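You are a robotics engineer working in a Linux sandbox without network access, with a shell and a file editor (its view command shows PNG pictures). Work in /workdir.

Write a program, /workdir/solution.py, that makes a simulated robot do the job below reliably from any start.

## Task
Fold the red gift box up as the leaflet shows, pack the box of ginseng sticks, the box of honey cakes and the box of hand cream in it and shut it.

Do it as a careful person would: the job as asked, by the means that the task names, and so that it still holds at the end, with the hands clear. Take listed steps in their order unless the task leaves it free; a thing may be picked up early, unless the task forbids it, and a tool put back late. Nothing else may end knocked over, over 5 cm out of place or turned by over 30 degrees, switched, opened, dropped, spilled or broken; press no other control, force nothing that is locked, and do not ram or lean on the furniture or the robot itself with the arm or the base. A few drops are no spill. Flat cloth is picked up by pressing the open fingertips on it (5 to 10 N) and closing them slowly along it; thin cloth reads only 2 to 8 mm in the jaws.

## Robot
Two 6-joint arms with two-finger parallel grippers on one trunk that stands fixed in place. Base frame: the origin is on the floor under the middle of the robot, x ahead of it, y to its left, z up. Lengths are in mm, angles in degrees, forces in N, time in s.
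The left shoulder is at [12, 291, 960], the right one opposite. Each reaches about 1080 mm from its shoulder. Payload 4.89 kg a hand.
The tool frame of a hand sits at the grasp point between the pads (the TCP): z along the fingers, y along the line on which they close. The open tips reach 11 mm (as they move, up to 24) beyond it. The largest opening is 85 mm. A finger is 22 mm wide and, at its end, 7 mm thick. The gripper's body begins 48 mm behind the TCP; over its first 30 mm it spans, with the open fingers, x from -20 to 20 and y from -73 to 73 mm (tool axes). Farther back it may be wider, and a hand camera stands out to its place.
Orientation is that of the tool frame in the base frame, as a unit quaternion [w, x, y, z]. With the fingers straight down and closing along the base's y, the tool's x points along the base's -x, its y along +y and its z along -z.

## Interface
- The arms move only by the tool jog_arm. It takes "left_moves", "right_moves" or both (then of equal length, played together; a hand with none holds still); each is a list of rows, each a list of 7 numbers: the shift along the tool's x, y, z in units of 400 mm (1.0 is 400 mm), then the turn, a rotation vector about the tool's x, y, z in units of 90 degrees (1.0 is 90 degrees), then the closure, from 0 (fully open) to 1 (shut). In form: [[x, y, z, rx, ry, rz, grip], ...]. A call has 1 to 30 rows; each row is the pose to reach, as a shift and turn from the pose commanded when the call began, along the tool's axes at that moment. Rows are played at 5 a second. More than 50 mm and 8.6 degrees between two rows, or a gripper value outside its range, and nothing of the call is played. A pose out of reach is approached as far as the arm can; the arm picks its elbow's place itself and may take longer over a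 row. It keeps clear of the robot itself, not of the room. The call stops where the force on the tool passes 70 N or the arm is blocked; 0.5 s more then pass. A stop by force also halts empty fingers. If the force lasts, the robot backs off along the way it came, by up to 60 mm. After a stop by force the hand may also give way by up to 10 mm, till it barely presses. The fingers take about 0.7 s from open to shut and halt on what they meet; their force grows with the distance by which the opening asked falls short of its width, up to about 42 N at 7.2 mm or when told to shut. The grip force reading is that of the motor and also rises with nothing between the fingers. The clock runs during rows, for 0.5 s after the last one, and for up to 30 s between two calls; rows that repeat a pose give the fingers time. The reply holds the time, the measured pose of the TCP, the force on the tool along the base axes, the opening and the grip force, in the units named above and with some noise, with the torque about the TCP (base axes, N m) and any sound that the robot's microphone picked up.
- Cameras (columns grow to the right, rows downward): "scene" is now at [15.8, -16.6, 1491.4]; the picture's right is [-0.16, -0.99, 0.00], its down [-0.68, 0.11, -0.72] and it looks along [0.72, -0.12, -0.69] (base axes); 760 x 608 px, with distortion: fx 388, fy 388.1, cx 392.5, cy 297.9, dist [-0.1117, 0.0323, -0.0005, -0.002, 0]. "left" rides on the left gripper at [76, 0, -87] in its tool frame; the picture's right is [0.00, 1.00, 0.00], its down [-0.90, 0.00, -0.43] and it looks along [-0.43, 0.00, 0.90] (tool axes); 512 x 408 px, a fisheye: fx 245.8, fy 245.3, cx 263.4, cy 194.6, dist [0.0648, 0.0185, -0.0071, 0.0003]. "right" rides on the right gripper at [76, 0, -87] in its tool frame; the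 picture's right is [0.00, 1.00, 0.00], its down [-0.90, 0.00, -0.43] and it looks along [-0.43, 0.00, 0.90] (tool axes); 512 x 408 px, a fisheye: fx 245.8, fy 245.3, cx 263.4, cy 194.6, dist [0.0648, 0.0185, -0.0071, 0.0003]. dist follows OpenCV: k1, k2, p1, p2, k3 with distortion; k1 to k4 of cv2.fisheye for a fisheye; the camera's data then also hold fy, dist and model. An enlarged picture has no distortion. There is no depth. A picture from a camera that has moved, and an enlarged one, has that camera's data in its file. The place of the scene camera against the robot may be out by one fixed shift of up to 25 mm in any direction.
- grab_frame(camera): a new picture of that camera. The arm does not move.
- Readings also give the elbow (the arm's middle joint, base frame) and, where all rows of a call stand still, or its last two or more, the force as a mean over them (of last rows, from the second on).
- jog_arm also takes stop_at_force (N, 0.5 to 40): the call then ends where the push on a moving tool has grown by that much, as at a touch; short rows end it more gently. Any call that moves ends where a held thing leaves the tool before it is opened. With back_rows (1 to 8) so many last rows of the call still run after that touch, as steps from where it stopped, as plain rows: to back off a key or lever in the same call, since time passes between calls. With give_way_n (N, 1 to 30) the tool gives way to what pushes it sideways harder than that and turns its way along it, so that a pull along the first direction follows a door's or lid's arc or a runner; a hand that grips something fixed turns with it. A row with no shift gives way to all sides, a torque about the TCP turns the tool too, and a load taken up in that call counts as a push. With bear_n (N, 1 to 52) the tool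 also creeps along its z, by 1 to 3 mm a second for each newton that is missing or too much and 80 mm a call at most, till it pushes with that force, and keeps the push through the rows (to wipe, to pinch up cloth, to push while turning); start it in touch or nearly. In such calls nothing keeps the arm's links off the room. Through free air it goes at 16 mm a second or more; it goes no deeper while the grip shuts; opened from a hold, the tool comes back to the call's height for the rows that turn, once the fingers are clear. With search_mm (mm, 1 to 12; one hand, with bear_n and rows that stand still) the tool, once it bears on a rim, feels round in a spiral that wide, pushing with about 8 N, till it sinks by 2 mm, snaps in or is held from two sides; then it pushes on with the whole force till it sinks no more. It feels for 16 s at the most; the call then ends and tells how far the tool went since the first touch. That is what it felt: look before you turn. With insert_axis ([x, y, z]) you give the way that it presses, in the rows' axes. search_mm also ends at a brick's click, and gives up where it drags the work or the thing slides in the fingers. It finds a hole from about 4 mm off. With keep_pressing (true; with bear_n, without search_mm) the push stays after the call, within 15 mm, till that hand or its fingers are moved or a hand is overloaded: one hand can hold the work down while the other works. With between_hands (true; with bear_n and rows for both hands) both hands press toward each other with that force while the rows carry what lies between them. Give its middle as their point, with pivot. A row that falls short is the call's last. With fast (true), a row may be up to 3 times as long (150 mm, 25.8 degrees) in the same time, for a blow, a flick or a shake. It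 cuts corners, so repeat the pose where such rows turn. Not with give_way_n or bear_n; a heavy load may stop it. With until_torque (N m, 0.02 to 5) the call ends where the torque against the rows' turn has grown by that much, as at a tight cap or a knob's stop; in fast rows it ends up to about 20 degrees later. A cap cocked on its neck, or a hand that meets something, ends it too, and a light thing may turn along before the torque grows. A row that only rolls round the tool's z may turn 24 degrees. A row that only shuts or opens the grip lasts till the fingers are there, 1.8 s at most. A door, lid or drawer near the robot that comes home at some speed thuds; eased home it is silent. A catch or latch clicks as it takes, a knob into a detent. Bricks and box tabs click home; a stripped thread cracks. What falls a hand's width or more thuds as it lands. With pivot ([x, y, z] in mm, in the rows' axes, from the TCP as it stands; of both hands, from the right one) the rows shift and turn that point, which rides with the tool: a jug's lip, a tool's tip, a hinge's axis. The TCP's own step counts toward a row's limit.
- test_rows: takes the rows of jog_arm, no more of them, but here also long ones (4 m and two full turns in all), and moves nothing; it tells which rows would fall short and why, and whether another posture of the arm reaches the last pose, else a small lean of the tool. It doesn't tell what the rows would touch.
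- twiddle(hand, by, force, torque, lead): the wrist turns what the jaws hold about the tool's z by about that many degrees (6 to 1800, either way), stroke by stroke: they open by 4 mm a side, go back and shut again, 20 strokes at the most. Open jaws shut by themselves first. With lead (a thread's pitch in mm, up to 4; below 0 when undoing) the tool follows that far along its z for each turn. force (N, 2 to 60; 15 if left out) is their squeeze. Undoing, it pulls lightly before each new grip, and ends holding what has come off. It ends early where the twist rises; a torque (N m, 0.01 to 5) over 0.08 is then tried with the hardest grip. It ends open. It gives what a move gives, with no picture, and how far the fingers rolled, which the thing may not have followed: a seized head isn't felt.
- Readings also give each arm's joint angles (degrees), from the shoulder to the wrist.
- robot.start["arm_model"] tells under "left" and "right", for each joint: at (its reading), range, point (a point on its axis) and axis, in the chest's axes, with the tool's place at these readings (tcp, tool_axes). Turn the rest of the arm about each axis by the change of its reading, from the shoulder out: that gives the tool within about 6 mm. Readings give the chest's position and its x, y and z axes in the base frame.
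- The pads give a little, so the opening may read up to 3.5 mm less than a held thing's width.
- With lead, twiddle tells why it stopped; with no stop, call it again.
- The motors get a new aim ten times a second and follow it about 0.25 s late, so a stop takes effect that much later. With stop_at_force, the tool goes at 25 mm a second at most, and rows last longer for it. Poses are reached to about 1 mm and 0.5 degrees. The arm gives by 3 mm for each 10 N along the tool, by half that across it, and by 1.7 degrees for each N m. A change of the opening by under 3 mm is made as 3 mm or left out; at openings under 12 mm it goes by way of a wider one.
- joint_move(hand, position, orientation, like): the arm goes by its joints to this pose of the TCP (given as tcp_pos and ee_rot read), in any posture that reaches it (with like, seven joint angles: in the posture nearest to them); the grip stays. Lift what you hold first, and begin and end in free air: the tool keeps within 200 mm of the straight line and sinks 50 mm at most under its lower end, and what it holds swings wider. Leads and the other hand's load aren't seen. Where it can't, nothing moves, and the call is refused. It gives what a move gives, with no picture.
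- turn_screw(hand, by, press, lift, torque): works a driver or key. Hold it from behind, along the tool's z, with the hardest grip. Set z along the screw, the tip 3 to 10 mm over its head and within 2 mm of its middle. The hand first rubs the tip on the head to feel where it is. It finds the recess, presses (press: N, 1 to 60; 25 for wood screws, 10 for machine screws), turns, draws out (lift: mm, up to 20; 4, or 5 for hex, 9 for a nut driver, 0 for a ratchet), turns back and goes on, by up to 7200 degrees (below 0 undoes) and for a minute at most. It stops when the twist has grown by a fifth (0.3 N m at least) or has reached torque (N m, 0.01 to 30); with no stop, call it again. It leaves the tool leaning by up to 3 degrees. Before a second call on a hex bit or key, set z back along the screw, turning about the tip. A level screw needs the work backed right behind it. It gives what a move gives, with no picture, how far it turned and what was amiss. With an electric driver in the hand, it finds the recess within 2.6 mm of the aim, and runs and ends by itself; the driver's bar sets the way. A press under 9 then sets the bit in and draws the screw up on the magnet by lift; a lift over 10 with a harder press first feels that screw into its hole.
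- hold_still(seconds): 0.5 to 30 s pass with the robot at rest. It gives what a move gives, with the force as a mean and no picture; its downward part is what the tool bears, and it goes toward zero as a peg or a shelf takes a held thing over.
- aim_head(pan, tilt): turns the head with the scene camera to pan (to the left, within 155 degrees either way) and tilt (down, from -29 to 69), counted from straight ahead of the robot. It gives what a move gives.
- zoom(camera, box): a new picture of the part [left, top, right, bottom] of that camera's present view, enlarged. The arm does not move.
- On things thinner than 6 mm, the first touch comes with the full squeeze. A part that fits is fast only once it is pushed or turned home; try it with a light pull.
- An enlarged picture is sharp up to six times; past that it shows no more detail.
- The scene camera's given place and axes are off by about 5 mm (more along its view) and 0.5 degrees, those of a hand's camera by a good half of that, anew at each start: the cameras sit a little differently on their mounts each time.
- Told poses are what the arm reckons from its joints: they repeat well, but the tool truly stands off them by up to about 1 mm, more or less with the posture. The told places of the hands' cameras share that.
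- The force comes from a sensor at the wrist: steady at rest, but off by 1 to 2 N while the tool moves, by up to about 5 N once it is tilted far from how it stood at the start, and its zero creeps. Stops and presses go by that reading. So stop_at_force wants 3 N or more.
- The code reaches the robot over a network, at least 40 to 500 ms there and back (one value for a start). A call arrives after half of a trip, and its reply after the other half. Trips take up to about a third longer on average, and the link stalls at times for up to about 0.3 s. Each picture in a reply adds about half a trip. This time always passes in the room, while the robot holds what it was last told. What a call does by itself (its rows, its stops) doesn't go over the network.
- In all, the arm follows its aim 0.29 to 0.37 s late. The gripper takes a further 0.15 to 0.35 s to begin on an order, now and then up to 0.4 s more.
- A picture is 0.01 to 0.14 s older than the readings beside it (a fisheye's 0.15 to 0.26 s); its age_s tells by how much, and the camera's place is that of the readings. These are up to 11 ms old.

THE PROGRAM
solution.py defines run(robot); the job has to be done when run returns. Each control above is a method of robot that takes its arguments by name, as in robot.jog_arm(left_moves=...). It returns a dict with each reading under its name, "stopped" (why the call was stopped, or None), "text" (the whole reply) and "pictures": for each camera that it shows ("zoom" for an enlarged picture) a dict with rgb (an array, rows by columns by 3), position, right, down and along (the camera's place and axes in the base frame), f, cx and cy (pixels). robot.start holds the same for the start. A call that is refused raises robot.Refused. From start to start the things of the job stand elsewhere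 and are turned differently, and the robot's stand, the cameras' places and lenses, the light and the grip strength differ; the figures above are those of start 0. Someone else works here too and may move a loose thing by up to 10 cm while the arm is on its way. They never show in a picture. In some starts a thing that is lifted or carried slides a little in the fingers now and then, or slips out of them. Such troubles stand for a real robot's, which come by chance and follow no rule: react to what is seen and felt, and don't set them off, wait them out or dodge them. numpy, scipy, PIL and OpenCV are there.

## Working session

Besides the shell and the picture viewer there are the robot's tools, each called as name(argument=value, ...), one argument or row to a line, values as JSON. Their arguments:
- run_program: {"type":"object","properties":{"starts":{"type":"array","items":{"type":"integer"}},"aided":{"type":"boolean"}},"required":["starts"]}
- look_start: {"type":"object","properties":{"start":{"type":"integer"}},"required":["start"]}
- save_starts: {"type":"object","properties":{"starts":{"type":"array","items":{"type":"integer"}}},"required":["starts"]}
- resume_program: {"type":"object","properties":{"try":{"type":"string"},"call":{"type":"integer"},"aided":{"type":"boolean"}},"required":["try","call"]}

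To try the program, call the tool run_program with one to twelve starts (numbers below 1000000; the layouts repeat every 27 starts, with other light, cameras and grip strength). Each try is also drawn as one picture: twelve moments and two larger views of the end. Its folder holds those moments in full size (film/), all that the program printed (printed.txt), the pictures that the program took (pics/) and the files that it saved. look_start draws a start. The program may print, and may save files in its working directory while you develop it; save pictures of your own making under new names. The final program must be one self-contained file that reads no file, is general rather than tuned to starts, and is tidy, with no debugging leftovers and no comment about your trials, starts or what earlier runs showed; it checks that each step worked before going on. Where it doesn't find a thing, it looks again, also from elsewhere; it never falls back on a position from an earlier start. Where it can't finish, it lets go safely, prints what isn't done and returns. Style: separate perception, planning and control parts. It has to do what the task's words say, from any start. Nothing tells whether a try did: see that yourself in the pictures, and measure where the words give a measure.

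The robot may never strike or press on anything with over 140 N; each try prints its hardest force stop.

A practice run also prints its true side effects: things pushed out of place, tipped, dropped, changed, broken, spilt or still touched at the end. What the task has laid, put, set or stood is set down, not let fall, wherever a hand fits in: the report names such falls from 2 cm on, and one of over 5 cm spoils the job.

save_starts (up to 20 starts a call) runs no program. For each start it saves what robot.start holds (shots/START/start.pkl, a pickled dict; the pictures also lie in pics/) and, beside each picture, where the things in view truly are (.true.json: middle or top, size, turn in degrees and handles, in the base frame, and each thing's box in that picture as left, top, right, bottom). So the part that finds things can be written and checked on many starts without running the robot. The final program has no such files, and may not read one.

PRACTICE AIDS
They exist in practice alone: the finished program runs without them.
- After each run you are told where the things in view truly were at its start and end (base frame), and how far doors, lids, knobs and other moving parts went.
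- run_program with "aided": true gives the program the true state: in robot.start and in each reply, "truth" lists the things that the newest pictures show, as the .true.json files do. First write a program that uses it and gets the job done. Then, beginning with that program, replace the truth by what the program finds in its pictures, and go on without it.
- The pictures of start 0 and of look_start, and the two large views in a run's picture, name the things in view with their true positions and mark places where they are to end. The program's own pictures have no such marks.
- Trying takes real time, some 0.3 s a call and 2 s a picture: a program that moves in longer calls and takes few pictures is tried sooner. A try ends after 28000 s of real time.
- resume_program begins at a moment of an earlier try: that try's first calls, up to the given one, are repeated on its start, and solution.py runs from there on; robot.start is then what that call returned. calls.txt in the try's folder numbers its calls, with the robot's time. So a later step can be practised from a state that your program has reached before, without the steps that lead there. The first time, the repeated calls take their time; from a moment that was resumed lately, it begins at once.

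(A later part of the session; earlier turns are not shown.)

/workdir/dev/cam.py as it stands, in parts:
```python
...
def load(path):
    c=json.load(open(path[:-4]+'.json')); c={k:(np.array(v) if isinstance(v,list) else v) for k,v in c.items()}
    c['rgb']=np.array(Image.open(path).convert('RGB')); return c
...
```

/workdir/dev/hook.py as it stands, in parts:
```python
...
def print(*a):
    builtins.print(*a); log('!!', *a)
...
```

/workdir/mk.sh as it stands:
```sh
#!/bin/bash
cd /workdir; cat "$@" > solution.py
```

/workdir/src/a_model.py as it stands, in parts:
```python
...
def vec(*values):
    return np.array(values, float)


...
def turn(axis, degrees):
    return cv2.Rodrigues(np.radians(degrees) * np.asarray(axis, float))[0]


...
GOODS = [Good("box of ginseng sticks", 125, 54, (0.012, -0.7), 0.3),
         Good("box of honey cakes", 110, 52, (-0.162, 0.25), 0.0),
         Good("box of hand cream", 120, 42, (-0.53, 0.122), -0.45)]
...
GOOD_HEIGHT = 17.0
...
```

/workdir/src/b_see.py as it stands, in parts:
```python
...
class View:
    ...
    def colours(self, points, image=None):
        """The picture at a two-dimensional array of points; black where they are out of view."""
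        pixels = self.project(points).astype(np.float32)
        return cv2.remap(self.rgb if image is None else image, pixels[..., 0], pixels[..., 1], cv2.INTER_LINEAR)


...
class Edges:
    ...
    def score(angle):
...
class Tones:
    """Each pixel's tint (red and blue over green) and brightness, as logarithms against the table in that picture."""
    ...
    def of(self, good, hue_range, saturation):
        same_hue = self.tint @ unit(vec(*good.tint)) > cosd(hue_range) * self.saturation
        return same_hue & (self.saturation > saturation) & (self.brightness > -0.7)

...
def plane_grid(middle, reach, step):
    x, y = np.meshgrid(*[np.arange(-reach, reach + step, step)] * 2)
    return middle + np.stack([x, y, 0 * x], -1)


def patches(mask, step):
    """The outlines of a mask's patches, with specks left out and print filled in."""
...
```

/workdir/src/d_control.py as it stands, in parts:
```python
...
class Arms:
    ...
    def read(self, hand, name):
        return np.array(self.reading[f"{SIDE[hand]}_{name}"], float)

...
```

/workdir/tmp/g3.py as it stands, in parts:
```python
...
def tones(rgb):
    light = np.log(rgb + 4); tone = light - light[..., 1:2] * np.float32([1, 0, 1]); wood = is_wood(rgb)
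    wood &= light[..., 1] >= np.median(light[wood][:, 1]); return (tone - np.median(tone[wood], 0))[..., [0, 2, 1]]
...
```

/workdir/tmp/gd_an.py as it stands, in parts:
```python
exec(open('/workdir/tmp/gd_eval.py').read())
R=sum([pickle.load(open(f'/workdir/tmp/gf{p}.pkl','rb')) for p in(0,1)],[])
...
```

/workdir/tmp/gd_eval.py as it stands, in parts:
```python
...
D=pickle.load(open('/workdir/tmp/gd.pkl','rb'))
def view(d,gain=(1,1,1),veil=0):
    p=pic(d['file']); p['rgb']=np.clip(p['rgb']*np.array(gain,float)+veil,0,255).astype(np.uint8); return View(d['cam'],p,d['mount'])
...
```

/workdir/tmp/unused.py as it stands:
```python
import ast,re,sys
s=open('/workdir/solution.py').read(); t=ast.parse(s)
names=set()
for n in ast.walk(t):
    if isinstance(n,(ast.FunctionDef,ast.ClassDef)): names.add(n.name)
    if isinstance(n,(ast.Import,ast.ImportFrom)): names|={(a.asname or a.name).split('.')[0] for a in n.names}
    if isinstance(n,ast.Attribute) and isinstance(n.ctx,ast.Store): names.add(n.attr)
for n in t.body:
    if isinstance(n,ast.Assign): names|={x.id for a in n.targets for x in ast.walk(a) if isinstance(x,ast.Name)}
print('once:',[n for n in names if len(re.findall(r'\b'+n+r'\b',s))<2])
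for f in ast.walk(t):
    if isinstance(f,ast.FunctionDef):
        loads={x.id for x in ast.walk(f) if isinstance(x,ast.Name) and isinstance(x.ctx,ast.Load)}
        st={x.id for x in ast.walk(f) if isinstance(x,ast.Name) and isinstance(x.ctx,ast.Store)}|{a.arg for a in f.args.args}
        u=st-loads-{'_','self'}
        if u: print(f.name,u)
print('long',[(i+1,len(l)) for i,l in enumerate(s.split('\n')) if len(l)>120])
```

View /workdir/tmp/s.jpg

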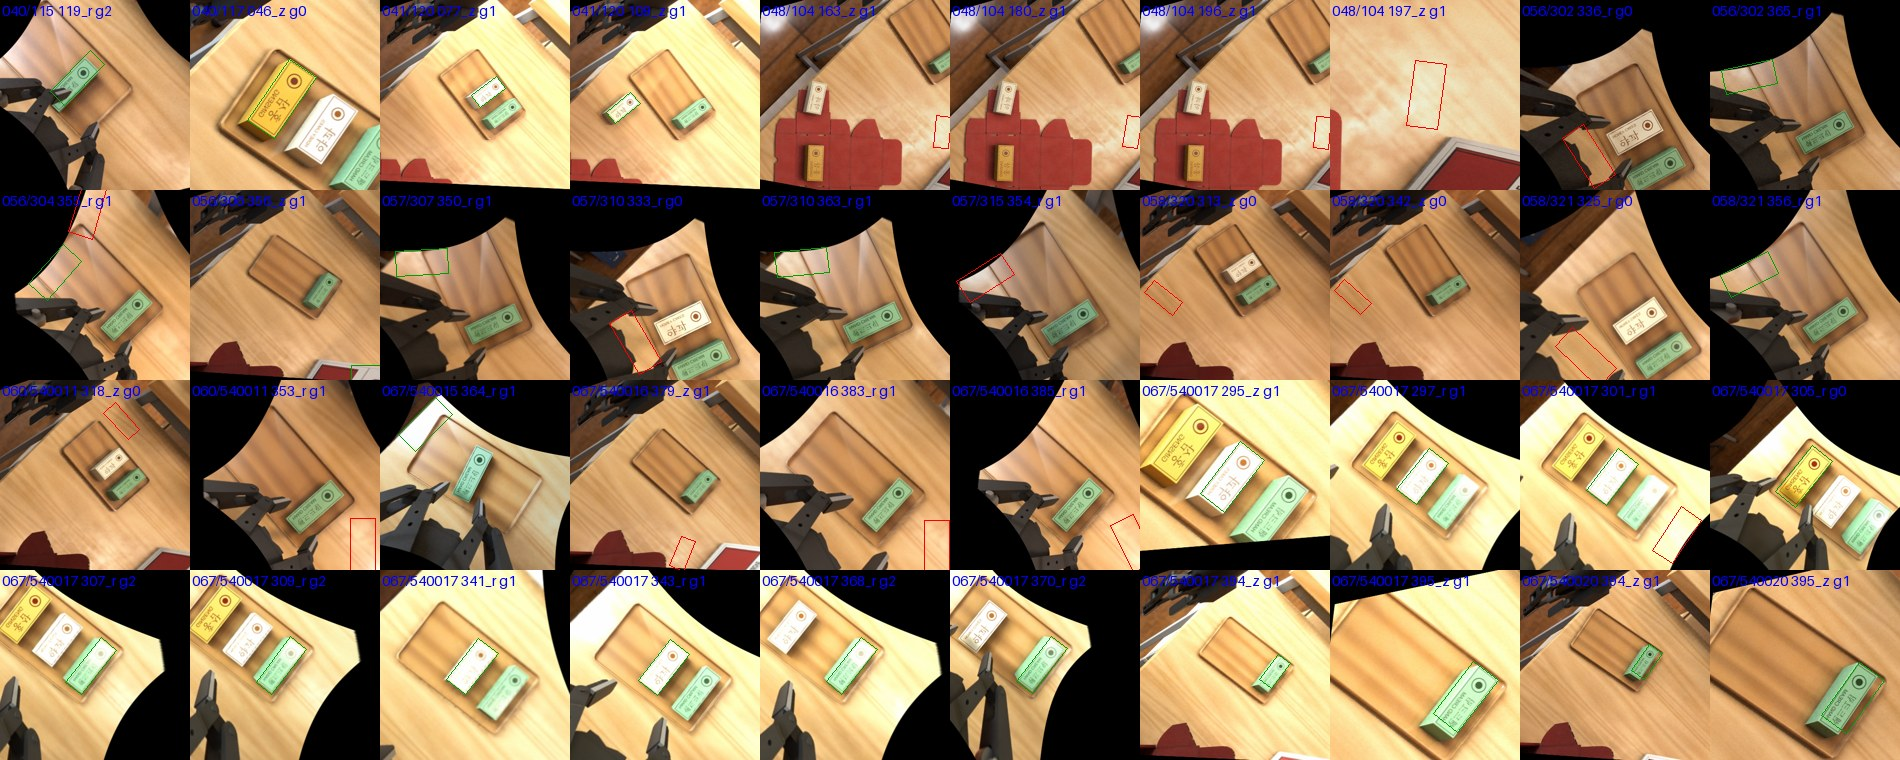

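```bash
cd /workdir && sed -n 345,443p src/b_see.py
```

```text
def table_share(view, middle, points):
    """For each point, the share of its surroundings that shows table top or card."""
    grid = plane_grid(middle, 300, 5)
    rgb = view.colours(grid)
    tones = Tones(rgb)
    solid = is_card(rgb) | (tones.brightness > -0.45) & (tones.saturation < 0.25)
    return [solid[np.linalg.norm(grid - point, axis=-1) < 50].mean() for point in points]


class Eyes:
    """Takes the pictures, and keeps the cameras' errors as measured on the flat blank."""

    def __init__(self, robot):
        self.robot = robot
        self.mounts = {camera: np.zeros(6) for camera in CAMERAS}
        self.calibrated = False
        self.scene = None

    def view(self, camera):
        picture = self.robot.grab_frame(camera=camera)["pictures"][camera]
        if camera == "scene":
            self.scene = picture
        return View(camera, picture, self.mounts[camera])

    def aim(self, point):
        x, y, z = point - self.scene["position"]
        self.robot.aim_head(pan=np.degrees(np.arctan2(y, x)), tilt=np.degrees(np.arctan2(-z, np.hypot(x, y))))
        return self.view("scene")

    def close_up(self, points):
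        """An enlarged part of the scene camera's view that holds the points."""
        pixels = View("scene", self.scene, self.mounts["scene"]).project(np.reshape(points, (-1, 3)))
        size = vec(*np.shape(self.scene["rgb"])[1::-1])
        low, high = pixels.min(0) - 15, pixels.max(0) + 15
        half = size / 2 * np.clip(((high - low) / size).max(), 1 / 6, 1)
        centre = np.clip((low + high) / 2, half, size - half)
        reply = self.robot.zoom(camera="scene", box=[int(round(v)) for v in (*(centre - half), *(centre + half))])
        return View("scene", reply["pictures"]["zoom"], self.mounts["scene"])

    def box_views(self, box):
        views = [self.view(camera) for camera in SIDE.values()]
        corners = place_points(box.placements(), OUTLINE.panel, np.pad(OUTLINE.point, ((0, 0), (0, 1))))
        return views + [self.close_up(corners)] if self.calibrated else views

    def find_blank(self, expected):
        """The rough place of the flat blank, from the head; it turns if the blank isn't in view."""
        for offset in (None, 0, -350, 350):
            view = self.view("scene") if offset is None else self.aim(expected + offset * Y)
            box = search_box(view, Box(expected, 0), 350, 25, np.arange(-180, 180, 10))
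            box = search_box(view, box, 24, 6, np.arange(-8, 9, 2))
            faces = place_points(box.placements(), OUTLINE.face_panel, OUTLINE.face_point)
            if is_card(view.colours(faces[None])).mean() > 0.55:
                return box, view
        raise Mishap("the flat blank is nowhere to be seen")

    def calibrate(self, box, views):
        """Fits the errors of all cameras to the flat blank, seen by the hands from several sides."""
        box, self.mounts = fit_box(views, box, self.mounts, {}, 0, HAND_MOUNT_SPREAD)
        scene = self.close_up(plane_grid(box.to_base(vec(0, 90, 0)), 240, 240))
        apparent = search_box(scene, search_box(scene, box, 72, 6, [-2, 0, 2]), 6, 2, [-1, 0, 1])
        self.mounts["scene"] = self.mounts["scene"] + np.r_[scene.told_axes @ (box.origin - apparent.origin), 0, 0, 0]
        spread = {**dict.fromkeys(SIDE.values(), [2, 2, 2, 0.3, 0.3, 0.3]), "scene": [20, 20, 20, 0.6, 0.6, 0.6]}
        box, self.mounts = fit_box(views + [scene], box, self.mounts, {}, 0, spread)
        self.calibrated = True
        return box

    def track(self, box, doubts):
        """The box as it is now. `doubts` gives a range for each fold that may be far from what `box` has."""
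        views = self.box_views(box)
        spread = {name: 3 if abs(angle) > 5 else 1 for name, angle in box.folds.items() if name != "floor"}
        unknown = (0, {}) if self.calibrated else (3, HAND_MOUNT_SPREAD)
        for start in (box, *views[::-1]):
            if isinstance(start, View):
                start = search_box(start, box, 132, 12, np.arange(-32, 33, 4))
                start = search_box(views[-1], start, 12, 3, np.arange(-4, 5, 2)) if self.calibrated else start
            found = fit_box(views, start, self.mounts, spread, *unknown)[0]
            for name, (low, high) in doubts.items():
                found = found.folded({name: scan_fold(views, found, name, low, high)})
            if doubts:
                found = fit_box(views, found, self.mounts, spread, *unknown, reaches=(4, 2.5))[0]
            confirmed, contradicted = support(views, found)
            if confirmed > 60 + 4 * contradicted:
                return found
        raise Mishap("the gift box can't be made out")

    def spot_from_head(self, good, middle, reach):
        spot = find_good(self.close_up(plane_grid(middle, reach * 0.8, reach * 0.8)), good, middle, reach)
        return spot and find_good(self.close_up(plane_grid(spot.middle, 120, 120)), good, spot.middle, 160)

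    def spot_from_hand(self, hand, good, middle):
        return find_good(self.view(SIDE[hand]), good, middle, 200)

    def sees_in_box(self, good, box, height, hand=None):
        view = self.view(SIDE[hand]) if hand else self.close_up(plane_grid(box.origin + 40 * Z, 150, 150))
        return share_in_box(view, good, box, height) > 0.3

    def sees_past(self, hand, points):
        """Whether the hand's camera finds no card at most of the points."""
        return is_card(self.view(SIDE[hand]).colours(points[None])).mean() < 0.5
```

```bash
cd /workdir && cat src/e_job.py
```

```text
# ======================================================================================
# The job
# ======================================================================================

TRIES = 4


class Job:
    def __init__(self, robot):
        self.home = Box(WORKPLACE + ROUGH_TABLE_HEIGHT * Z, WORKPLACE_YAW)
        self.eyes, self.arms = Eyes(robot), Arms(robot, self.home)
        self.models = {hand: Arm(robot.start["arm_model"][name], robot.start["chest position"])
                       for hand, name in SIDE.items()}
        self.held = None        # the hold that keeps the box still
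        self.vacated = self.beside_tray()       # a free spot for a good
        self.failures = 0       # of the present step
        self.troubles = (Mishap, robot.Refused)

    @property
    def box(self):
        return self.arms.frame

    @box.setter
    def box(self, box):
        self.arms.frame = box

    def steps(self):
        steps = [("slide the blank to the workplace", self.place_blank), ("crease the front wall", self.crease_front),
                 ("raise the lid end", self.raise_back), ("fold up the front wall", self.fold_front),
                 ("fold up the back wall", self.fold_back)]
        steps += [(f"turn in the {SIDE[side]} {WALL[wall]} ear", partial(self.fold_ear, side, wall))
                  for side in (RIGHT, LEFT) for wall in WALL]
        steps += [("set the front and back walls upright", self.square_walls)]
        for side, name in SIDE.items():
            steps += [(f"raise the {name} outer wall", partial(self.lift_side, side)),
                      (f"lock the {name} inner wall", partial(self.tuck_side, side))]
        steps += [(f"pack the {good.name}", partial(self.pack, good)) for good in GOODS]
        steps += [(f"turn in the {SIDE[side]} wing", partial(self.fold_wing, side)) for side in (RIGHT, LEFT)]
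        return steps + [("crease the flap", self.crease_flap), ("shut the lid", self.shut_lid)]

    def attempt(self, name, step):
        for self.failures in range(TRIES):
            try:
                step()
                return True
            except self.troubles as trouble:
                print(f"Could not {name}: {trouble}")
                self.stand_clear()
        return False

    # --- Looking, holding and letting go.

    def look(self):
        self.box = self.eyes.track(self.box, {})

    def confirm(self, name, usual, least, low=0.0, high=None):
        """Measures the fold that has just been made."""
        self.box = self.eyes.track(self.box.folded({name: usual}), {name: (low, high or usual + 10)})
        if self.box.folds[name] < least:
            raise Mishap(f"the {name} panel is folded by only {self.box.folds[name]:.0f} degrees")

    def at_home(self, pose):
        return pose.in_base(self.home).in_frame(self.box)

    def is_home(self):
        return np.linalg.norm((self.box.origin - self.home.origin)[:2]) < 18 and abs(self.box.yaw - self.home.yaw) < 5

    def watch(self, hand, *way):
        self.arms.go(hand, *way, self.at_home(watch_pose(hand)))

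    def hold(self, hold):
        """Changes to this hold. Returns whether the box may have shifted."""
        if self.held is hold:
            return False
        if self.held and self.held.hand == hold.hand:
            self.lift_off(hold.clearance)
            self.arms.go(hold.hand, hold.pose.level(hold.clearance))
        else:
            self.let_go()
            self.come_over(hold.hand, hold.pose.level(130))
        self.held = hold
        self.arms.press(hold.hand, hold.pose, hold.force)
        return True

    def pinch(self, pinch):
        if self.held is pinch:
            return
        self.let_go()
        hand, pose = pinch
        self.arms.go(hand, pose.moved(hand * 60, -50, 90))
        self.come_over(hand, pose.backed(58))
        self.held = pinch
        if not self.arms.go(hand, pose.backed(23), pose, limit=8):
            raise Mishap("a finger has met the side wall")
        self.arms.set_gap(hand, 0)
        self.arms.go(hand, pose.opened(0).moved(z=-3), step=2)
        if not 5 < self.arms.gap(hand) < 15:
            raise Mishap("the side wall isn't between the fingers")
        self.look()

    def come_over(self, hand, pose):
        """Brings the hand to a pose over the box, and makes sure that the box is still there."""
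        for _ in range(3):
            self.arms.go(hand, pose)
            self.look()
            if np.linalg.norm(self.arms.pose(hand).tip - pose.tip) < 1.5:
                return
        self.arms.go(hand, pose)

    def lift_off(self, height):
        hand, pose = self.held.hand, self.arms.pose(self.held.hand)
        self.held = None
        self.arms.go(hand, pose.moved(z=14), step=5)
        self.arms.go(hand, pose.level(height))

    def let_go(self):
        held = self.held
        if isinstance(held, Pinch):
            self.held = None
            self.arms.set_gap(held.hand, held.pose.gap)
            self.arms.go(held.hand, held.pose.backed(58), held.pose.moved(held.hand * 140, -50, 90), step=25)
        elif held:
            self.lift_off(130)
        if held:
            self.watch(held.hand)

    def stand_clear(self):
        """Takes both hands away from the work, whatever state they are in."""
        def withdraw(hand):
            if self.arms.gap(hand) > self.arms.pose(hand).gap + 2:
                self.arms.set_gap(hand, min(self.arms.gap(hand) + 20, FULL_GAP))
            pose = self.arms.pose(hand)
            if np.linalg.norm(pose.tip - self.at_home(watch_pose(hand)).tip) > 20:
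                pose = pose.backed(50)
                height = OVER_LID if abs(pose.tip[0]) < 170 and self.box.folds["back"] > 60 else 150
                self.arms.go(hand, pose, pose.level(max(pose.tip[2], height)), step=15)

        free = [hand for hand in SIDE if not self.held or hand != self.held.hand]
        for action in [partial(move, hand) for hand in free for move in (withdraw, self.watch)] + [self.let_go]:
            for _ in range(2):
                try:
                    action()
                    break
                except self.troubles as trouble:
                    print(f"While taking the hands away: {trouble}")

    # --- The flat blank.

    def place_blank(self):
        self.box, view = self.eyes.find_blank(self.home.origin + 100 * X)
        diagonal = self.choose_diagonal(view)
        for _ in range(5):
            if self.slide(diagonal):
                break
        self.eyes.aim(self.box.to_base(vec(0, 60, 0)))
        self.arms.go_together({hand: [calibration_pose(hand)] for hand in SIDE})
        self.look()
        views = self.eyes.box_views(self.box)[:2]
        if not self.is_home():
            raise Mishap("the blank has not come along")
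        self.arms.go_together({hand: [self.at_home(watch_pose(hand))] for hand in SIDE})
        flat = Box(self.box.origin * (1, 1, 0) + self.home.origin * Z, self.box.yaw)
        self.box = self.eyes.calibrate(flat, views + self.eyes.box_views(flat)[:2])

    def choose_diagonal(self, view):
        """The pair of corners that both arms reach and that has most table round it."""
        def merit(diagonal):
            poses = {hand: cage_pose(hand, diagonal, 50, 12) for hand in SIDE}
            return (all(self.models[hand].reaches(pose.in_base(self.box)) for hand, pose in poses.items()),
                    min(table_share(view, seen.origin, [pose.level(0).in_base(seen).tip for pose in poses.values()])))

        seen = self.box
        self.arms.go_together({hand: [overview_pose(hand)] for hand in SIDE})
        self.look()
        return sorted((FRONT, BACK), key=merit, reverse=True)[self.failures // 2]

    def slide(self, diagonal):
        """The right hand pushes, and bears lightly on the table so as not to climb the card's edge.
        The left one moves away from the robot, where it would chatter, and only skims.
        Returns False if a hand has ridden up on the card."""
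        arms = self.arms

        def cage(height, slack):
            return {hand: [cage_pose(hand, diagonal, height, slack)] for hand in SIDE}

        for _ in range(3):
            arms.go_together(cage(45, 12))
            before = self.box
            self.look()
            if np.linalg.norm(self.box.origin - before.origin) < 6:
                break
        touch, zeros = arms.land({hand: way[0] for hand, way in cage(0, 12).items()}, 2.5)
        table = self.box.origin[2] + np.mean([arms.tip(hand)[2] for hand in SIDE])
        self.home = replace(self.home, origin=WORKPLACE + table * Z)
        skim = {hand: cage_pose(hand, diagonal, touch[hand] + (0.4 if hand == LEFT else -0.7)) for hand in SIDE}
        arms.go_together({hand: [pose] for hand, pose in skim.items()}, step=4)
        way, caged = slide_way(self.box), True
        while way and caged:
            leg, way = way[:12], way[12:]
            skim[LEFT] = skim[LEFT].moved(z=max(0, (arms.force(LEFT) - zeros[LEFT])[2] - 1) / STIFFNESS)
            arms.go_together({hand: [pose.in_base(place).in_frame(self.box) for place in leg]
                              for hand, pose in skim.items()})
            self.box = leg[-1]
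            caged = all(arms.tip(hand)[2] < touch[hand] + 2 for hand in SIDE)
        arms.go_together({hand: [cage_pose(hand, diagonal, touch[hand] + 4, 4)] for hand in SIDE})
        arms.go_together(cage(60, 6))
        return caged

    # --- Front and back walls.

    def crease_front(self):
        if not self.is_home():
            self.place_blank()
        self.hold(HOLD_FOR_CREASE)
        if not self.is_home():
            raise Mishap("the blank has been moved")
        self.look()
        squeeze = self.arms.bear_on_edge(RIGHT, front_edge_pose, 14 + self.failures, -Y)
        edge, off = partial(front_edge_pose, squeeze=squeeze), front_edge_pose(18, -10)
        self.arms.go(RIGHT, *arc(edge, 0, 42, 3), edge(42), edge(42))
        self.watch(RIGHT, *arc(edge, 42, 21, 3), front_edge_pose(18, 0), off, off.moved(z=60), off.moved(x=150, z=110))
        self.confirm("front", 16, 10)

    def raise_back(self):
        """Pressing the creased front wall flat tips the lid's end up, so that a finger gets under it."""
        lies_flat = self.box.folds["back"] < 12
        if lies_flat and self.failures:
            self.crease_front()
        start = 2.5 if lies_flat else self.box.folds["back"] - 8
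        under = under_wing_pose(start)
        self.arms.go(RIGHT, under.moved(x=57 if lies_flat else 90, z=100))
        self.hold(HOLD_TO_TIP if lies_flat else HOLD_FOR_LID)
        self.arms.go(RIGHT, self.arms.pose(RIGHT).moved(z=-100), under.moved(x=4), step=15)
        self.hold(HOLD_FOR_LID)
        self.arms.go(RIGHT, *arc(under_wing_pose, start, max(start, 20), 1.1), *arc(under_wing_pose, 20, 102, 5.2))
        self.arms.wait(5)
        self.watch(RIGHT, *arc(under_wing_pose, 102, 42, 6), under_wing_pose(42).moved(x=90, z=20))
        self.box = self.box.folded({"front": 11})
        self.confirm("back", 47, 36)

    def fold_front(self):
        self.hold(HOLD_FOR_FRONT)
        self.look()
        start = max(8, self.box.folds["front"] - 12)
        under, off = front_push_pose(start), front_release_pose(78)
        before = under.moved(18, -24)
        self.arms.go(RIGHT, before.moved(x=60, z=120), before.moved(z=20), before, under, step=30)
        self.arms.go(RIGHT, *arc(front_push_pose, start, 96, 5), *arc(front_push_pose, 96, 155, 3.3))
        self.arms.wait(8)
        self.watch(RIGHT, *arc(front_release_pose, 155, 78, 6.5), off.moved(25, -32, 55), off.moved(x=150, z=90))
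        self.box = self.box.folded({"left front ear": -21, "right front ear": -21})
        self.confirm("front", 88, 74)

    def fold_back(self):
        self.hold(HOLD_FOR_BACK)
        self.look()
        start = min(self.box.folds["back"] - 10, 65)
        behind = back_push_pose(start)
        self.arms.go(RIGHT, Pose(vec(280, 100, 130), upright(-60, 45, 10), 0.0), behind.moved(x=70, z=25), behind)
        self.arms.go(RIGHT, *arc(back_push_pose, start, 100, 5.4), *arc(back_push_pose, 100, 136, 3))
        self.arms.go(RIGHT, *arc(back_push_pose, 136, 157, 1.8))
        self.arms.wait(8)
        self.watch(RIGHT, *arc(back_push_pose, 157, 78, 3.5), back_push_pose(78).moved(x=90, z=30))
        self.box = self.box.folded({"front": 82, "left back ear": -17, "right back ear": -17})
        self.confirm("back", 88, 74, low=30)

    def fold_ear(self, side, wall):
        if self.hold(HOLD_FOR_BACK if side == RIGHT else HOLD_ASTRIDE[RIGHT]):
            self.look()
        push = partial(ear_push_pose, side, wall)
        outside, off = push(-10).moved(y=wall * 35), push(76)
        self.arms.go(side, outside.moved(x=side * 70, z=70), outside.moved(x=side * 30, z=20), outside)
        self.arms.go(side, *arc(push, -20, 90, 7.4), *arc(push, 90, 154, 4.3))
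        self.arms.wait(6)
        self.watch(side, *arc(push, 154, 76, 6.5), off.moved(x=side * 40, z=20), off.moved(x=side * 90, z=70))
        self.box = self.box.folded({WALL[wall]: 81})
        self.confirm(f"{SIDE[side]} {WALL[wall]} ear", 87, 65, low=-30)

    def square_walls(self):
        """Pushing the ears leaves the walls leaning out, where the ears would be in the side wall's way."""
        if self.hold(HOLD_ASTRIDE[RIGHT]):
            self.look()
        for wall in (BACK, FRONT):
            push = partial(wall_push_pose, LEFT, wall)
            self.arms.go(LEFT, push(68).moved(x=-90, z=30), push(68), *arc(push, 68, 95, 3.4), push(95), push(95))
            self.arms.go(LEFT, *arc(push, 95, 75, 4), push(75).moved(x=-90, z=30))
        self.watch(LEFT)
        self.box = self.box.folded({"back": 89})
        self.confirm("front", 89, 83, low=70, high=90)

    # --- Side walls.

    def lift_side(self, side):
        if self.hold(HOLD_ASTRIDE[-side]):
            self.look()
        squeeze = self.arms.bear_on_edge(side, partial(side_edge_pose, side), 8 + 2 * self.failures, side * X)
        lift = partial(side_lift_pose, side)
        self.arms.go(side, *arc(partial(side_edge_pose, side, squeeze=squeeze), 0, 45, 3))
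        self.arms.go(side, lift(20), step=5)
        self.arms.go(side, *arc(lift, 20, 100, 5), lift(100), lift(100))
        self.watch(side, *arc(lift, 100, 36, 8), lift(36).moved(x=side * 45, z=45))
        self.box = self.box.folded({f"{SIDE[side]} inner": 5})
        self.confirm(f"{SIDE[side]} outer", 42, 25)

    def tuck_side(self, side):
        arms = self.arms
        outer, strip, inner = (f"{SIDE[side]} {part}" for part in ("outer", "strip", "inner"))
        if self.hold(HOLD_ASTRIDE[-side]):
            self.look()
        if self.failures:
            sprung = self.box.folded({outer: 45, strip: 45, inner: 45})
            self.box = self.eyes.track(sprung, {inner: (-45, 135), outer: (20, 95)})
        clicks, stood = arms.clicks, self.box.folds[outer] > 80
        if not stood:
            self.bend_inner_wall(side, self.box.folds[outer], self.box.folds[strip] + self.box.folds[inner])
            self.squeeze_side(side)
        ears = [f"{SIDE[side]} {wall} ear" for wall in WALL.values()]
        self.box = self.box.folded(dict.fromkeys([outer, strip, inner, *ears, *WALL.values()], 90))
        arms.go(side, side_seat_pose(side, 120, 40).moved(y=-10))
        arms.set_gap(side, 0)
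        arms.go(side, side_seat_pose(side, 84, 0))
        arms.go(side, side_seat_pose(side, 67, 0), step=1.5)
        self.watch(side, side_seat_pose(side, 130, 0).moved(y=-10))
        if arms.clicks == clicks and not stood:
            raise Mishap("the tabs have not clicked")
        self.confirm(outer, 90, 83, low=30, high=90)

    def bend_inner_wall(self, side, outer, bend):
        arms, tuck = self.arms, partial(side_tuck_pose, side)
        if bend < 70:
            lift, bend = partial(side_raise_pose, side, max(bend - 10, 0)), max(bend + 7, 30)
            arms.go(side, lift(outer - 4).moved(x=side * 50, z=20), lift(outer - 4), *arc(lift, outer - 4, 97, 5))
        else:
            lift, bend = partial(side_catch_pose, side), 84
            arms.go(side, lift(outer - 6).backed(70), lift(outer - 6), *arc(lift, outer - 6, 90, 5))
        arms.go(side, tuck(bend), *arc(tuck, bend, 90, 6))
        arms.go(side, *arc(tuck, 90, 180, 3))

    def squeeze_side(self, side):
        """The tabs may wedge on the floor short of their slots; rocking the hand lifts them along."""
        arms, clicks = self.arms, self.arms.clicks
        for lean in (0, 9, 13, 16, 19, 19, 19):
            arms.go(side, *[side_seat_pose(side, 24, 0, lean)] * 3, *[side_seat_pose(side, 24, 0)] * 2)
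            if arms.gap(side) < 12:
                break
        if arms.gap(side) < 12 and arms.clicks == clicks:
            self.seat_tabs(side)
        arms.set_gap(side, 40)

    def seat_tabs(self, side):
        """The palm bears on the wall's top while the fingers work the tabs to and fro over their slots."""
        arms, clicks = self.arms, self.arms.clicks
        arms.set_gap(side, 13)
        for height in (3, -3, -3, -5):
            arms.go(side, side_seat_pose(side, height, 13), step=3)
            if arms.clicks > clicks:
                break
            arms.set_gap(side, 0)
            arms.set_gap(side, 13)
        arms.go(side, side_seat_pose(side, 24, 13), step=5)

    # --- The goods.

    def pack(self, good):
        self.let_go()
        self.arms.go(RIGHT, self.at_home(ASIDE))
        self.look()
        layer = GOODS.index(good)
        if self.failures and self.lies_in_box(good, layer):
            return
        grasp, spot = self.pick_up(good, self.search_good(good))
        if grasp.skew or grasp.by_far_end:
            spot = self.beside_tray() if grasp.by_far_end else self.vacated
            self.put_down(grasp, spot)
            grasp, spot = self.pick_up(good, spot)
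        self.vacated = spot
        try:
            self.put_in(grasp, release_pose(grasp, layer))
        except Mishap:
            if self.holds(good):
                self.take_back(grasp)
            raise
        self.arms.go(RIGHT, self.arms.pose(RIGHT).backed(100), step=20)
        if not self.lies_in_box(good, layer):
            raise Mishap("it isn't seen in the box")

    def beside_tray(self):
        return Spot(self.home.to_base(BESIDE_TRAY.middle), self.home.yaw + BESIDE_TRAY.heading)

    def put_in(self, grasp, release):
        self.carry(grasp, grasp.pose(1).moved(*(40 * Z - 30 * direction(grasp.heading))), *carry_way(grasp))
        for _ in range(3):
            self.look()
            if np.linalg.norm(self.arms.pose(RIGHT).tip - carry_way(grasp)[-1].tip) < 10:
                break
            self.carry(grasp, carry_way(grasp)[-1])
        self.carry(grasp, release.moved(0, -7, 80), release.moved(0, -1.7, 20), step=15)
        self.arms.go(RIGHT, release, step=5, limit=5)
        self.arms.set_gap(RIGHT, grasp.good.width + 6)

    def take_back(self, grasp):
        here = self.arms.pose(RIGHT)
        way = [pose for pose in carry_way(grasp)[::-1] if pose.tip[0] > here.tip[0]]
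        if way:
            self.carry(grasp, here.level(max(here.tip[2], way[0].tip[2]) + 15), *way, step=20)
        self.put_down(grasp, self.vacated)

    def lies_in_box(self, good, layer):
        height = CARD + (layer + 1) * GOOD_HEIGHT
        self.arms.go(RIGHT, self.at_home(ASIDE))
        if self.eyes.sees_in_box(good, self.box, height):
            return True
        self.arms.go(RIGHT, OVER_BOX)
        seen = self.eyes.sees_in_box(good, self.box, height, RIGHT)
        self.arms.go(RIGHT, self.at_home(ASIDE))
        return seen

    def pick_up(self, good, spot):
        arms = self.arms
        grasp, spot = self.close_in(good, spot)
        if not arms.go(RIGHT, grasp.pose(), step=5, limit=6) and arms.tip(RIGHT)[2] > grasp.pose().tip[2] + 5:
            raise Mishap("a finger has come down on something")
        arms.go(RIGHT, *arc(grasp.pose, 0, 1, 0.12 if grasp.skew else 1), *[grasp.pose(1)] * 3)
        self.carry(grasp, grasp.pose(1).moved(z=15), step=8)
        return grasp, spot

    def close_in(self, good, spot):
        """Brings the open fingers just over the good, and looks at it again on the way and from there."""
        near = False
        for _ in range(8):
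            grasp = plan_grasp(self.models[RIGHT], self.box, good, spot)
            self.arms.go(RIGHT, grasp.pose().moved(z=25) if near else grasp.hover())
            seen = self.eyes.spot_from_hand(RIGHT, good, spot.middle)
            if seen is None and not near:
                raise Mishap("it isn't under the hand")
            offset = np.linalg.norm(seen.middle - spot.middle) if seen else np.inf
            if near and offset < 6:
                return grasp, spot
            near, spot = offset < 12, seen or spot
        raise Mishap("it doesn't stay in its place")

    def search_good(self, good):
        top = self.home.origin + (TRAY_FLOOR + GOOD_HEIGHT) * Z
        for shift in GOODS_SEARCH:
            spot = self.eyes.spot_from_head(good, top + shift, 330)
            if spot:
                return spot
        for shift in GOODS_SEARCH:
            self.arms.go(RIGHT, self.at_home(survey_pose(self.home.from_base(top + shift))))
            spot = self.eyes.spot_from_hand(RIGHT, good, top + shift)
            if spot:
                return spot
        raise Mishap("it is nowhere to be seen")

    def carry(self, grasp, *poses, **options):
        for pose in poses:
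            self.arms.go(RIGHT, pose, **options)
            if not self.holds(grasp.good):
                raise Mishap("it isn't in the fingers")

    def holds(self, good):
        return self.arms.pose(RIGHT).gap < good.width and abs(self.arms.gap(RIGHT) - good.width + 1) < 4

    def put_down(self, grasp, spot):
        """Sets the good down at a free spot, to take it anew."""
        down = square_grasp(self.box, grasp.good, spot, grasp.pitch).pose(1).level(grasp.pose(1).tip[2])
        self.carry(grasp, down.moved(z=15), step=15)
        self.arms.go(RIGHT, down.moved(z=-TRAY_FLOOR), step=3, limit=4)
        self.arms.set_gap(RIGHT, grasp.good.width + 16)
        self.arms.go(RIGHT, self.arms.pose(RIGHT).moved(z=40))

    # --- The lid.

    def fold_wing(self, side):
        if side == RIGHT:
            self.watch(RIGHT)
        self.pinch(PINCH[-side])
        push = partial(wing_push_pose, side)
        turned = Pose(vec(side * 260, -20, 170), upright(outward_of(side), 45, outward_of(side)), 56.0)
        self.arms.go(side, turned, push(-22).moved(x=side * 70, z=30), push(-22))
        self.arms.go(side, *arc(push, -22, 90, 5.6), *arc(push, 90, 163, 3.7))
        self.arms.wait(6)
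        self.watch(side, *arc(push, 163, 84, 5.7), push(84).moved(x=side * 60, z=20))
        self.confirm(f"{SIDE[side]} wing", 96, 85, low=-10)

    def crease_flap(self):
        self.pinch(PINCH[RIGHT])
        start = self.box.folds["flap"] if self.box.folds["flap"] > 10 else 0
        wide = fork_pose(start).opened(36)
        self.arms.go(LEFT, BESIDE_LID, wide.backed(60), wide)
        self.arms.set_gap(LEFT, 7)
        self.arms.go(LEFT, *arc(fork_pose, start, 30, 2.5), *arc(fork_pose, 30, 84, 4.5))
        self.arms.wait(4)
        self.arms.go(LEFT, *arc(fork_pose, 84, 42, 4.2))
        self.arms.set_gap(LEFT, 36)
        self.watch(LEFT, self.arms.pose(LEFT).backed(55), BESIDE_LID)
        self.confirm("flap", 36, 22)

    def shut_lid(self):
        arms = self.arms
        self.let_go()
        if self.failures:
            self.find_lid()
        if self.box.folds["lid"] > 20 and self.box.folds["flap"] < 80:
            self.reopen_lid()
        if self.box.folds["lid"] < 20:
            self.tuck_flap()
        else:
            self.come_over(LEFT, lid_push_pose(FLAP_INSIDE + 6).moved(z=50))
        self.push_lid(lid_push_pose(FLAP_INSIDE + 6), *arc(lid_push_pose, FLAP_INSIDE + 6, 93, 2))
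        arms.wait(6)
        arms.go(LEFT, lid_push_pose(93).moved(z=20), step=4)
        self.watch(LEFT, lid_push_pose(93).moved(-150, 0, 90))
        self.box = self.box.folded({"left wing": 94, "right wing": 94})
        self.find_lid()
        if self.box.folds["lid"] < 75 or not self.lid_is_level():
            raise Mishap("it stands ajar")

    def tuck_flap(self):
        """The push on the flap would shift the box, so the right hand stands behind it."""
        arms, push, start = self.arms, partial(flap_push_pose, self.box.folds), self.box.folds["flap"]
        arms.go(LEFT, BESIDE_LID)
        self.come_over(LEFT, push(start).moved(z=30))
        arms.go(RIGHT, *WAY_BEHIND_BOX, step=25)
        arms.go(LEFT, push(start), *arc(push, start, 110, 4))
        arms.go(LEFT, *arc(straddle_pose, LID_GIVE, 45, 2.5))
        self.push_lid(*arc(straddle_pose, 45, FLAP_INSIDE, 2.5),
                      *arc(lid_push_pose, FLAP_INSIDE, FLAP_INSIDE + 6, 0.75))
        self.watch(RIGHT, *WAY_BEHIND_BOX[::-1])

    def push_lid(self, *poses):
        if not self.arms.go(LEFT, *poses, limit=20):
            raise Mishap("the flap or a wing has caught on the rim")

    def reopen_lid(self):
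        """For a flap that has come down outside the front wall."""
        self.hold(HOLD_ON_RIM)
        start, lift = self.box.folds["lid"] + 8, partial(lid_lift_pose, self.box.folds["flap"])
        self.arms.go(LEFT, lift(start).moved(x=-90), lift(start), *arc(lift, start, -34, 4))
        self.arms.wait(8)
        self.watch(LEFT, *arc(lift, -34, 10, 5), lift(10).moved(x=-110))
        self.let_go()
        self.find_lid()
        if self.box.folds["lid"] > 8:
            raise Mishap("the lid doesn't stay open")

    def find_lid(self):
        """The lid is either down with its flap inside, or has sprung up with it."""
        try:
            self.box = self.eyes.track(self.box.folded({"lid": 89, "flap": 90}), {"lid": (65, 95)})
        except Mishap:
            self.box = self.eyes.track(self.box.folded({"lid": 54, "flap": 54}), {"lid": (-20, 80), "flap": (20, 78)})

    def lid_is_level(self):
        self.arms.go_together({hand: [low_watch_pose(hand)] for hand in SIDE})
        level = any(self.eyes.sees_past(hand, self.box.to_base(over_far_corner(hand))) for hand in SIDE)
        self.arms.go_together({hand: [self.at_home(watch_pose(hand))] for hand in SIDE})
        return level


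def run(robot):
    job = Job(robot)
    steps = job.steps()
    for index, (name, step) in enumerate(steps):
        if not job.attempt(name, step):
            print("Not done: " + "; ".join(name for name, _ in steps[index:]))
            return
    print("The gift box is folded, packed and shut.")
```

```bash
cd /workdir && cat > tmp/gd_w.py <<'E'
exec(open('/workdir/tmp/gd_eval.py').read())
import multiprocessing as mp
def cands(view, good, middle, reach):
    step = max(reach / 200, 1.0); points = plane_grid(middle, reach, step); tones = Tones(view.colours(points)); out=[]
    masks = (tones.of(good, *limits) for limits in product((22, 40, 65), (0.08, 0.12, 0.17, 0.23, 0.3, 0.4)))
    for contour in (contour for mask in masks for contour in patches(mask, step)):
        centre, size, angle = cv2.minAreaRect(contour)
        heading = angle if size[0] > size[1] else angle + 90
        place, axes = points[0, 0] + step * vec(*centre, 0), turn(Z, heading)[:, :2]
        eye = view.position - place
        side_faces = eye @ axes * GOOD_HEIGHT / (eye[2] + GOOD_HEIGHT)
        excess = step * (vec(max(size), min(size)) + 1) - (good.length, good.width)
        flank = np.clip(excess, 0, abs(side_faces))
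        misfit = abs(excess - flank).sum() / 100 + 1 - cv2.contourArea(cv2.convexHull(contour)) / max(np.prod(size), 1)
        if misfit < .5:
            corners = cv2.boxPoints((centre, tuple(vec(*size) - 12 / step), angle)).astype(np.int32)
            face=cv2.fillPoly(np.zeros(points.shape[:2], np.uint8), [corners], 1) > 0
            tint, br = tones.tint[face], tones.brightness[face]; ink = br <= np.percentile(br, 12)
            out.append(np.r_[misfit, tint.mean(0), np.median(tint,0), tint[ink,0].mean(), np.median(tint[ink,0]), np.median(br)-br[ink].mean(), (place - axes @ np.copysign(flank, side_faces) / 2)[:2]])
    return np.array(out).reshape(-1,10)
def f(a):
    i,g=a; d=D[i]; return i,g,cands(view(d,g),GOODS[d['good']],d['middle'],d['reach'])
cv2.setNumThreads(1); rng=np.random.default_rng(1)
jobs=[(i,(1,1,1)) for i in range(len(D))]+[(i,tuple(rng.uniform(1.15,1.5)*rng.uniform(.94,1.06,3))) for i in range(0,len(D),2)]
with mp.Pool(2) as p: R=p.map(f,jobs,8)
pickle.dump(R,open('/workdir/tmp/gd_c.pkl','wb'))
E
python3 tmp/gd_w.py 2>&1 | tail -3; sed -n 1,30p tmp/gd_an.py
```

```text
exec(open('/workdir/tmp/gd_eval.py').read())
R=sum([pickle.load(open(f'/workdir/tmp/gf{p}.pkl','rb')) for p in(0,1)],[])
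np.set_printoptions(precision=3)
def near(d,C): return np.linalg.norm(C[:,7:9]-d['truth'][:2],axis=1)
kind=lambda g:'same' if g[0]==1 else 'bright' if g[0]>1 else 'dark'
if __name__=='__main__' and len(sys.argv)<2:
  for k in range(3):
    for kd in('same','bright'):
        T=[];F=[];n=0
        for i,s,g,C in R:
            d=D[i]
            if d['good']!=k or kind(g)!=kd: continue
            e=near(d,C) if s=='yes' else np.full(len(C),99.)
            n+=s=='yes'
            if (e<20).any(): c=C[e<20]; T.append(c[c[:,2].argmin()])
            c=C[(e>40)&(C[:,2]<.42)]
            if len(c): F.append(c[c[:,2].argmin()])
        T=np.array(T);F=np.array(F).reshape(-1,16); print('good',k,kd,'true',len(T),'of',n,'false',len(F))
        for j,nm in((6,'drop'),(12,'inkr'),(13,'inkb'),(14,'meanr'),(15,'meanb')):
            print('   ',nm,np.percentile(T[:,j],[0,1,5,50,95,99,100]),'|',np.percentile(F[:,j],[0,5,25,50,75,95,100]) if len(F) else '')
```

```bash
cd /workdir && cat > tmp/gd_x.py <<'E'
exec(open('/workdir/tmp/gd_eval.py').read())
np.set_printoptions(precision=2)
R0=sum([pickle.load(open(f'/workdir/tmp/gf{p}.pkl','rb')) for p in(0,1)],[]); ST={i:s for i,s,g,C in R0}
R=pickle.load(open('/workdir/tmp/gd_c.pkl','rb'))
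def ev(score,show=False):
    o={True:[0,0,0,0],False:[0,0,0,0]}
    for i,g,C in R:
        if i not in ST: continue
        d=D[i]; good=GOODS[d['good']]; s=ST[i]
        sc=score(C,good) if len(C) else np.array([1.]); j=sc.argmin(); got=sc[j]<0
        e=np.linalg.norm(C[j,8:]-d['truth'][:2]) if got else None
        r=(3 if got else None) if s=='no' else 1 if not got else 0 if e<20 else 2
        if r is not None: o[g[0]==1][r]+=1
        if show and r in(2,3) and g[0]==1: print(d['file'][14:],d['good'],r,C[j,:8],round(sc[j],2))
    return o[True],o[False]
def F(ink=5,over=0,m=.1,thr=.42,t=1):
    return lambda C,g: C[:,0]+.3*np.linalg.norm(C[:,t:t+2]-g.tint,axis=1)+.9*abs(C[:,ink]-g.ink)+np.maximum(0,np.maximum(.2-C[:,7],C[:,7]-1))+over*np.maximum(0,np.linalg.norm(C[:,t:t+2],axis=1)-np.linalg.norm(g.tint)-m)-thr
def G(k,thr=.42,ink=5):
    def f(C,g):
        dist=lambda q:np.linalg.norm(C[:,1:3]-q.tint,axis=1)
        other=np.min([dist(q) for q in GOODS if q is not g],0)
        return F(ink,thr=thr)(C,g)+9*(other<k*dist(g))
    return f
print('now',ev(F(),True))
print('median ink',ev(F(6)))
for over in(1,2,4):
    for m in(.05,.1,.15): print(over,m,ev(F(5,over,m)))
for k in(.3,.5,.7,1): print('other',k,ev(G(k)))
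E
python3 tmp/gd_x.py 2>&1 | tail -40
```

```text
056_start302/pics/365_right.png 1 3 [ 0.28 -0.07  0.18 -0.07  0.2  -0.   -0.03  0.33] -0.1
056_start304/pics/355_right.png 1 3 [ 0.27 -0.03  0.16 -0.03  0.16  0.01  0.01  0.21] -0.1
056_start306/pics/356_zoom.png 1 3 [ 0.34 -0.19  0.34 -0.2   0.34 -0.05 -0.2   0.49] -0.01
057_start307/pics/350_right.png 1 3 [ 0.32 -0.09  0.2  -0.09  0.22 -0.01 -0.02  0.28] -0.07
057_start310/pics/363_right.png 1 3 [ 0.34 -0.1   0.19 -0.1   0.21  0.   -0.02  0.4 ] -0.05
058_start321/pics/356_right.png 1 3 [ 0.28 -0.05  0.14 -0.05  0.15 -0.01 -0.02  0.36] -0.08
058_start322/pics/352_right.png 1 3 [ 0.33 -0.07  0.18 -0.06  0.18 -0.01 -0.02  0.2 ] -0.04
067_start540015/pics/364_right.png 1 3 [ 0.37 -0.11  0.24 -0.13  0.26  0.03  0.01  0.44] -0.0
067_start540017/pics/394_zoom.png 1 3 [ 0.06 -0.24  0.13 -0.25  0.13 -0.28 -0.31  0.26] -0.07
067_start540017/pics/395_zoom.png 1 3 [ 0.08 -0.26  0.13 -0.26  0.13 -0.3  -0.34  0.45] -0.02
067_start540020/pics/394_zoom.png 1 3 [ 0.19 -0.44  0.07 -0.5   0.1  -0.05  0.09  0.75] -0.08
067_start540020/pics/395_zoom.png 1 3 [ 0.21 -0.43  0.07 -0.51  0.12 -0.04  0.13  0.88] -0.08
067_start540021/pics/360_right.png 1 3 [ 0.18 -0.11  0.12 -0.1   0.11 -0.05 -0.05  0.07] -0.01
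067_start540021/pics/372_right.png 1 3 [ 0.3  -0.08  0.12 -0.07  0.11  0.01 -0.    0.19] -0.06
now ([1154, 6, 0, 14], [544, 29, 11, 20])
median ink ([1153, 7, 0, 17], [549, 29, 6, 20])
1 0.05 ([1154, 6, 0, 11], [539, 29, 16, 20])
1 0.1 ([1154, 6, 0, 14], [542, 29, 13, 20])
1 0.15 ([1154, 6, 0, 14], [544, 29, 11, 20])
2 0.05 ([1154, 6, 0, 11], [535, 30, 19, 20])
2 0.1 ([1154, 6, 0, 13], [542, 29, 13, 20])
2 0.15 ([1154, 6, 0, 14], [544, 29, 11, 20])
4 0.05 ([1154, 6, 0, 11], [529, 33, 22, 19])
4 0.1 ([1154, 6, 0, 12], [541, 30, 13, 20])
4 0.15 ([1154, 6, 0, 14], [544, 29, 11, 20])
other 0.3 ([1153, 7, 0, 14], [508, 65, 11, 20])
other 0.5 ([1152, 8, 0, 12], [493, 80, 11, 20])
other 0.7 ([1137, 23, 0, 12], [485, 88, 11, 20])
other 1 ([1131, 29, 0, 12], [467, 106, 11, 20])
```

```bash
cd /workdir && ./mk.sh src/*.py && python3 tmp/unused.py && python3 dev/dry.py 3 2>&1 | tail -5 && cp solution.py bak/solution068.py && cp -r src bak/src068
```

```text
once: ['run']
long []
16 pack the box of hand cream 165 401s
17 turn in the right wing 182 427s
18 turn in the left wing 192 461s
19 crease the flap 204 496s
20 shut the lid 210 520s
```

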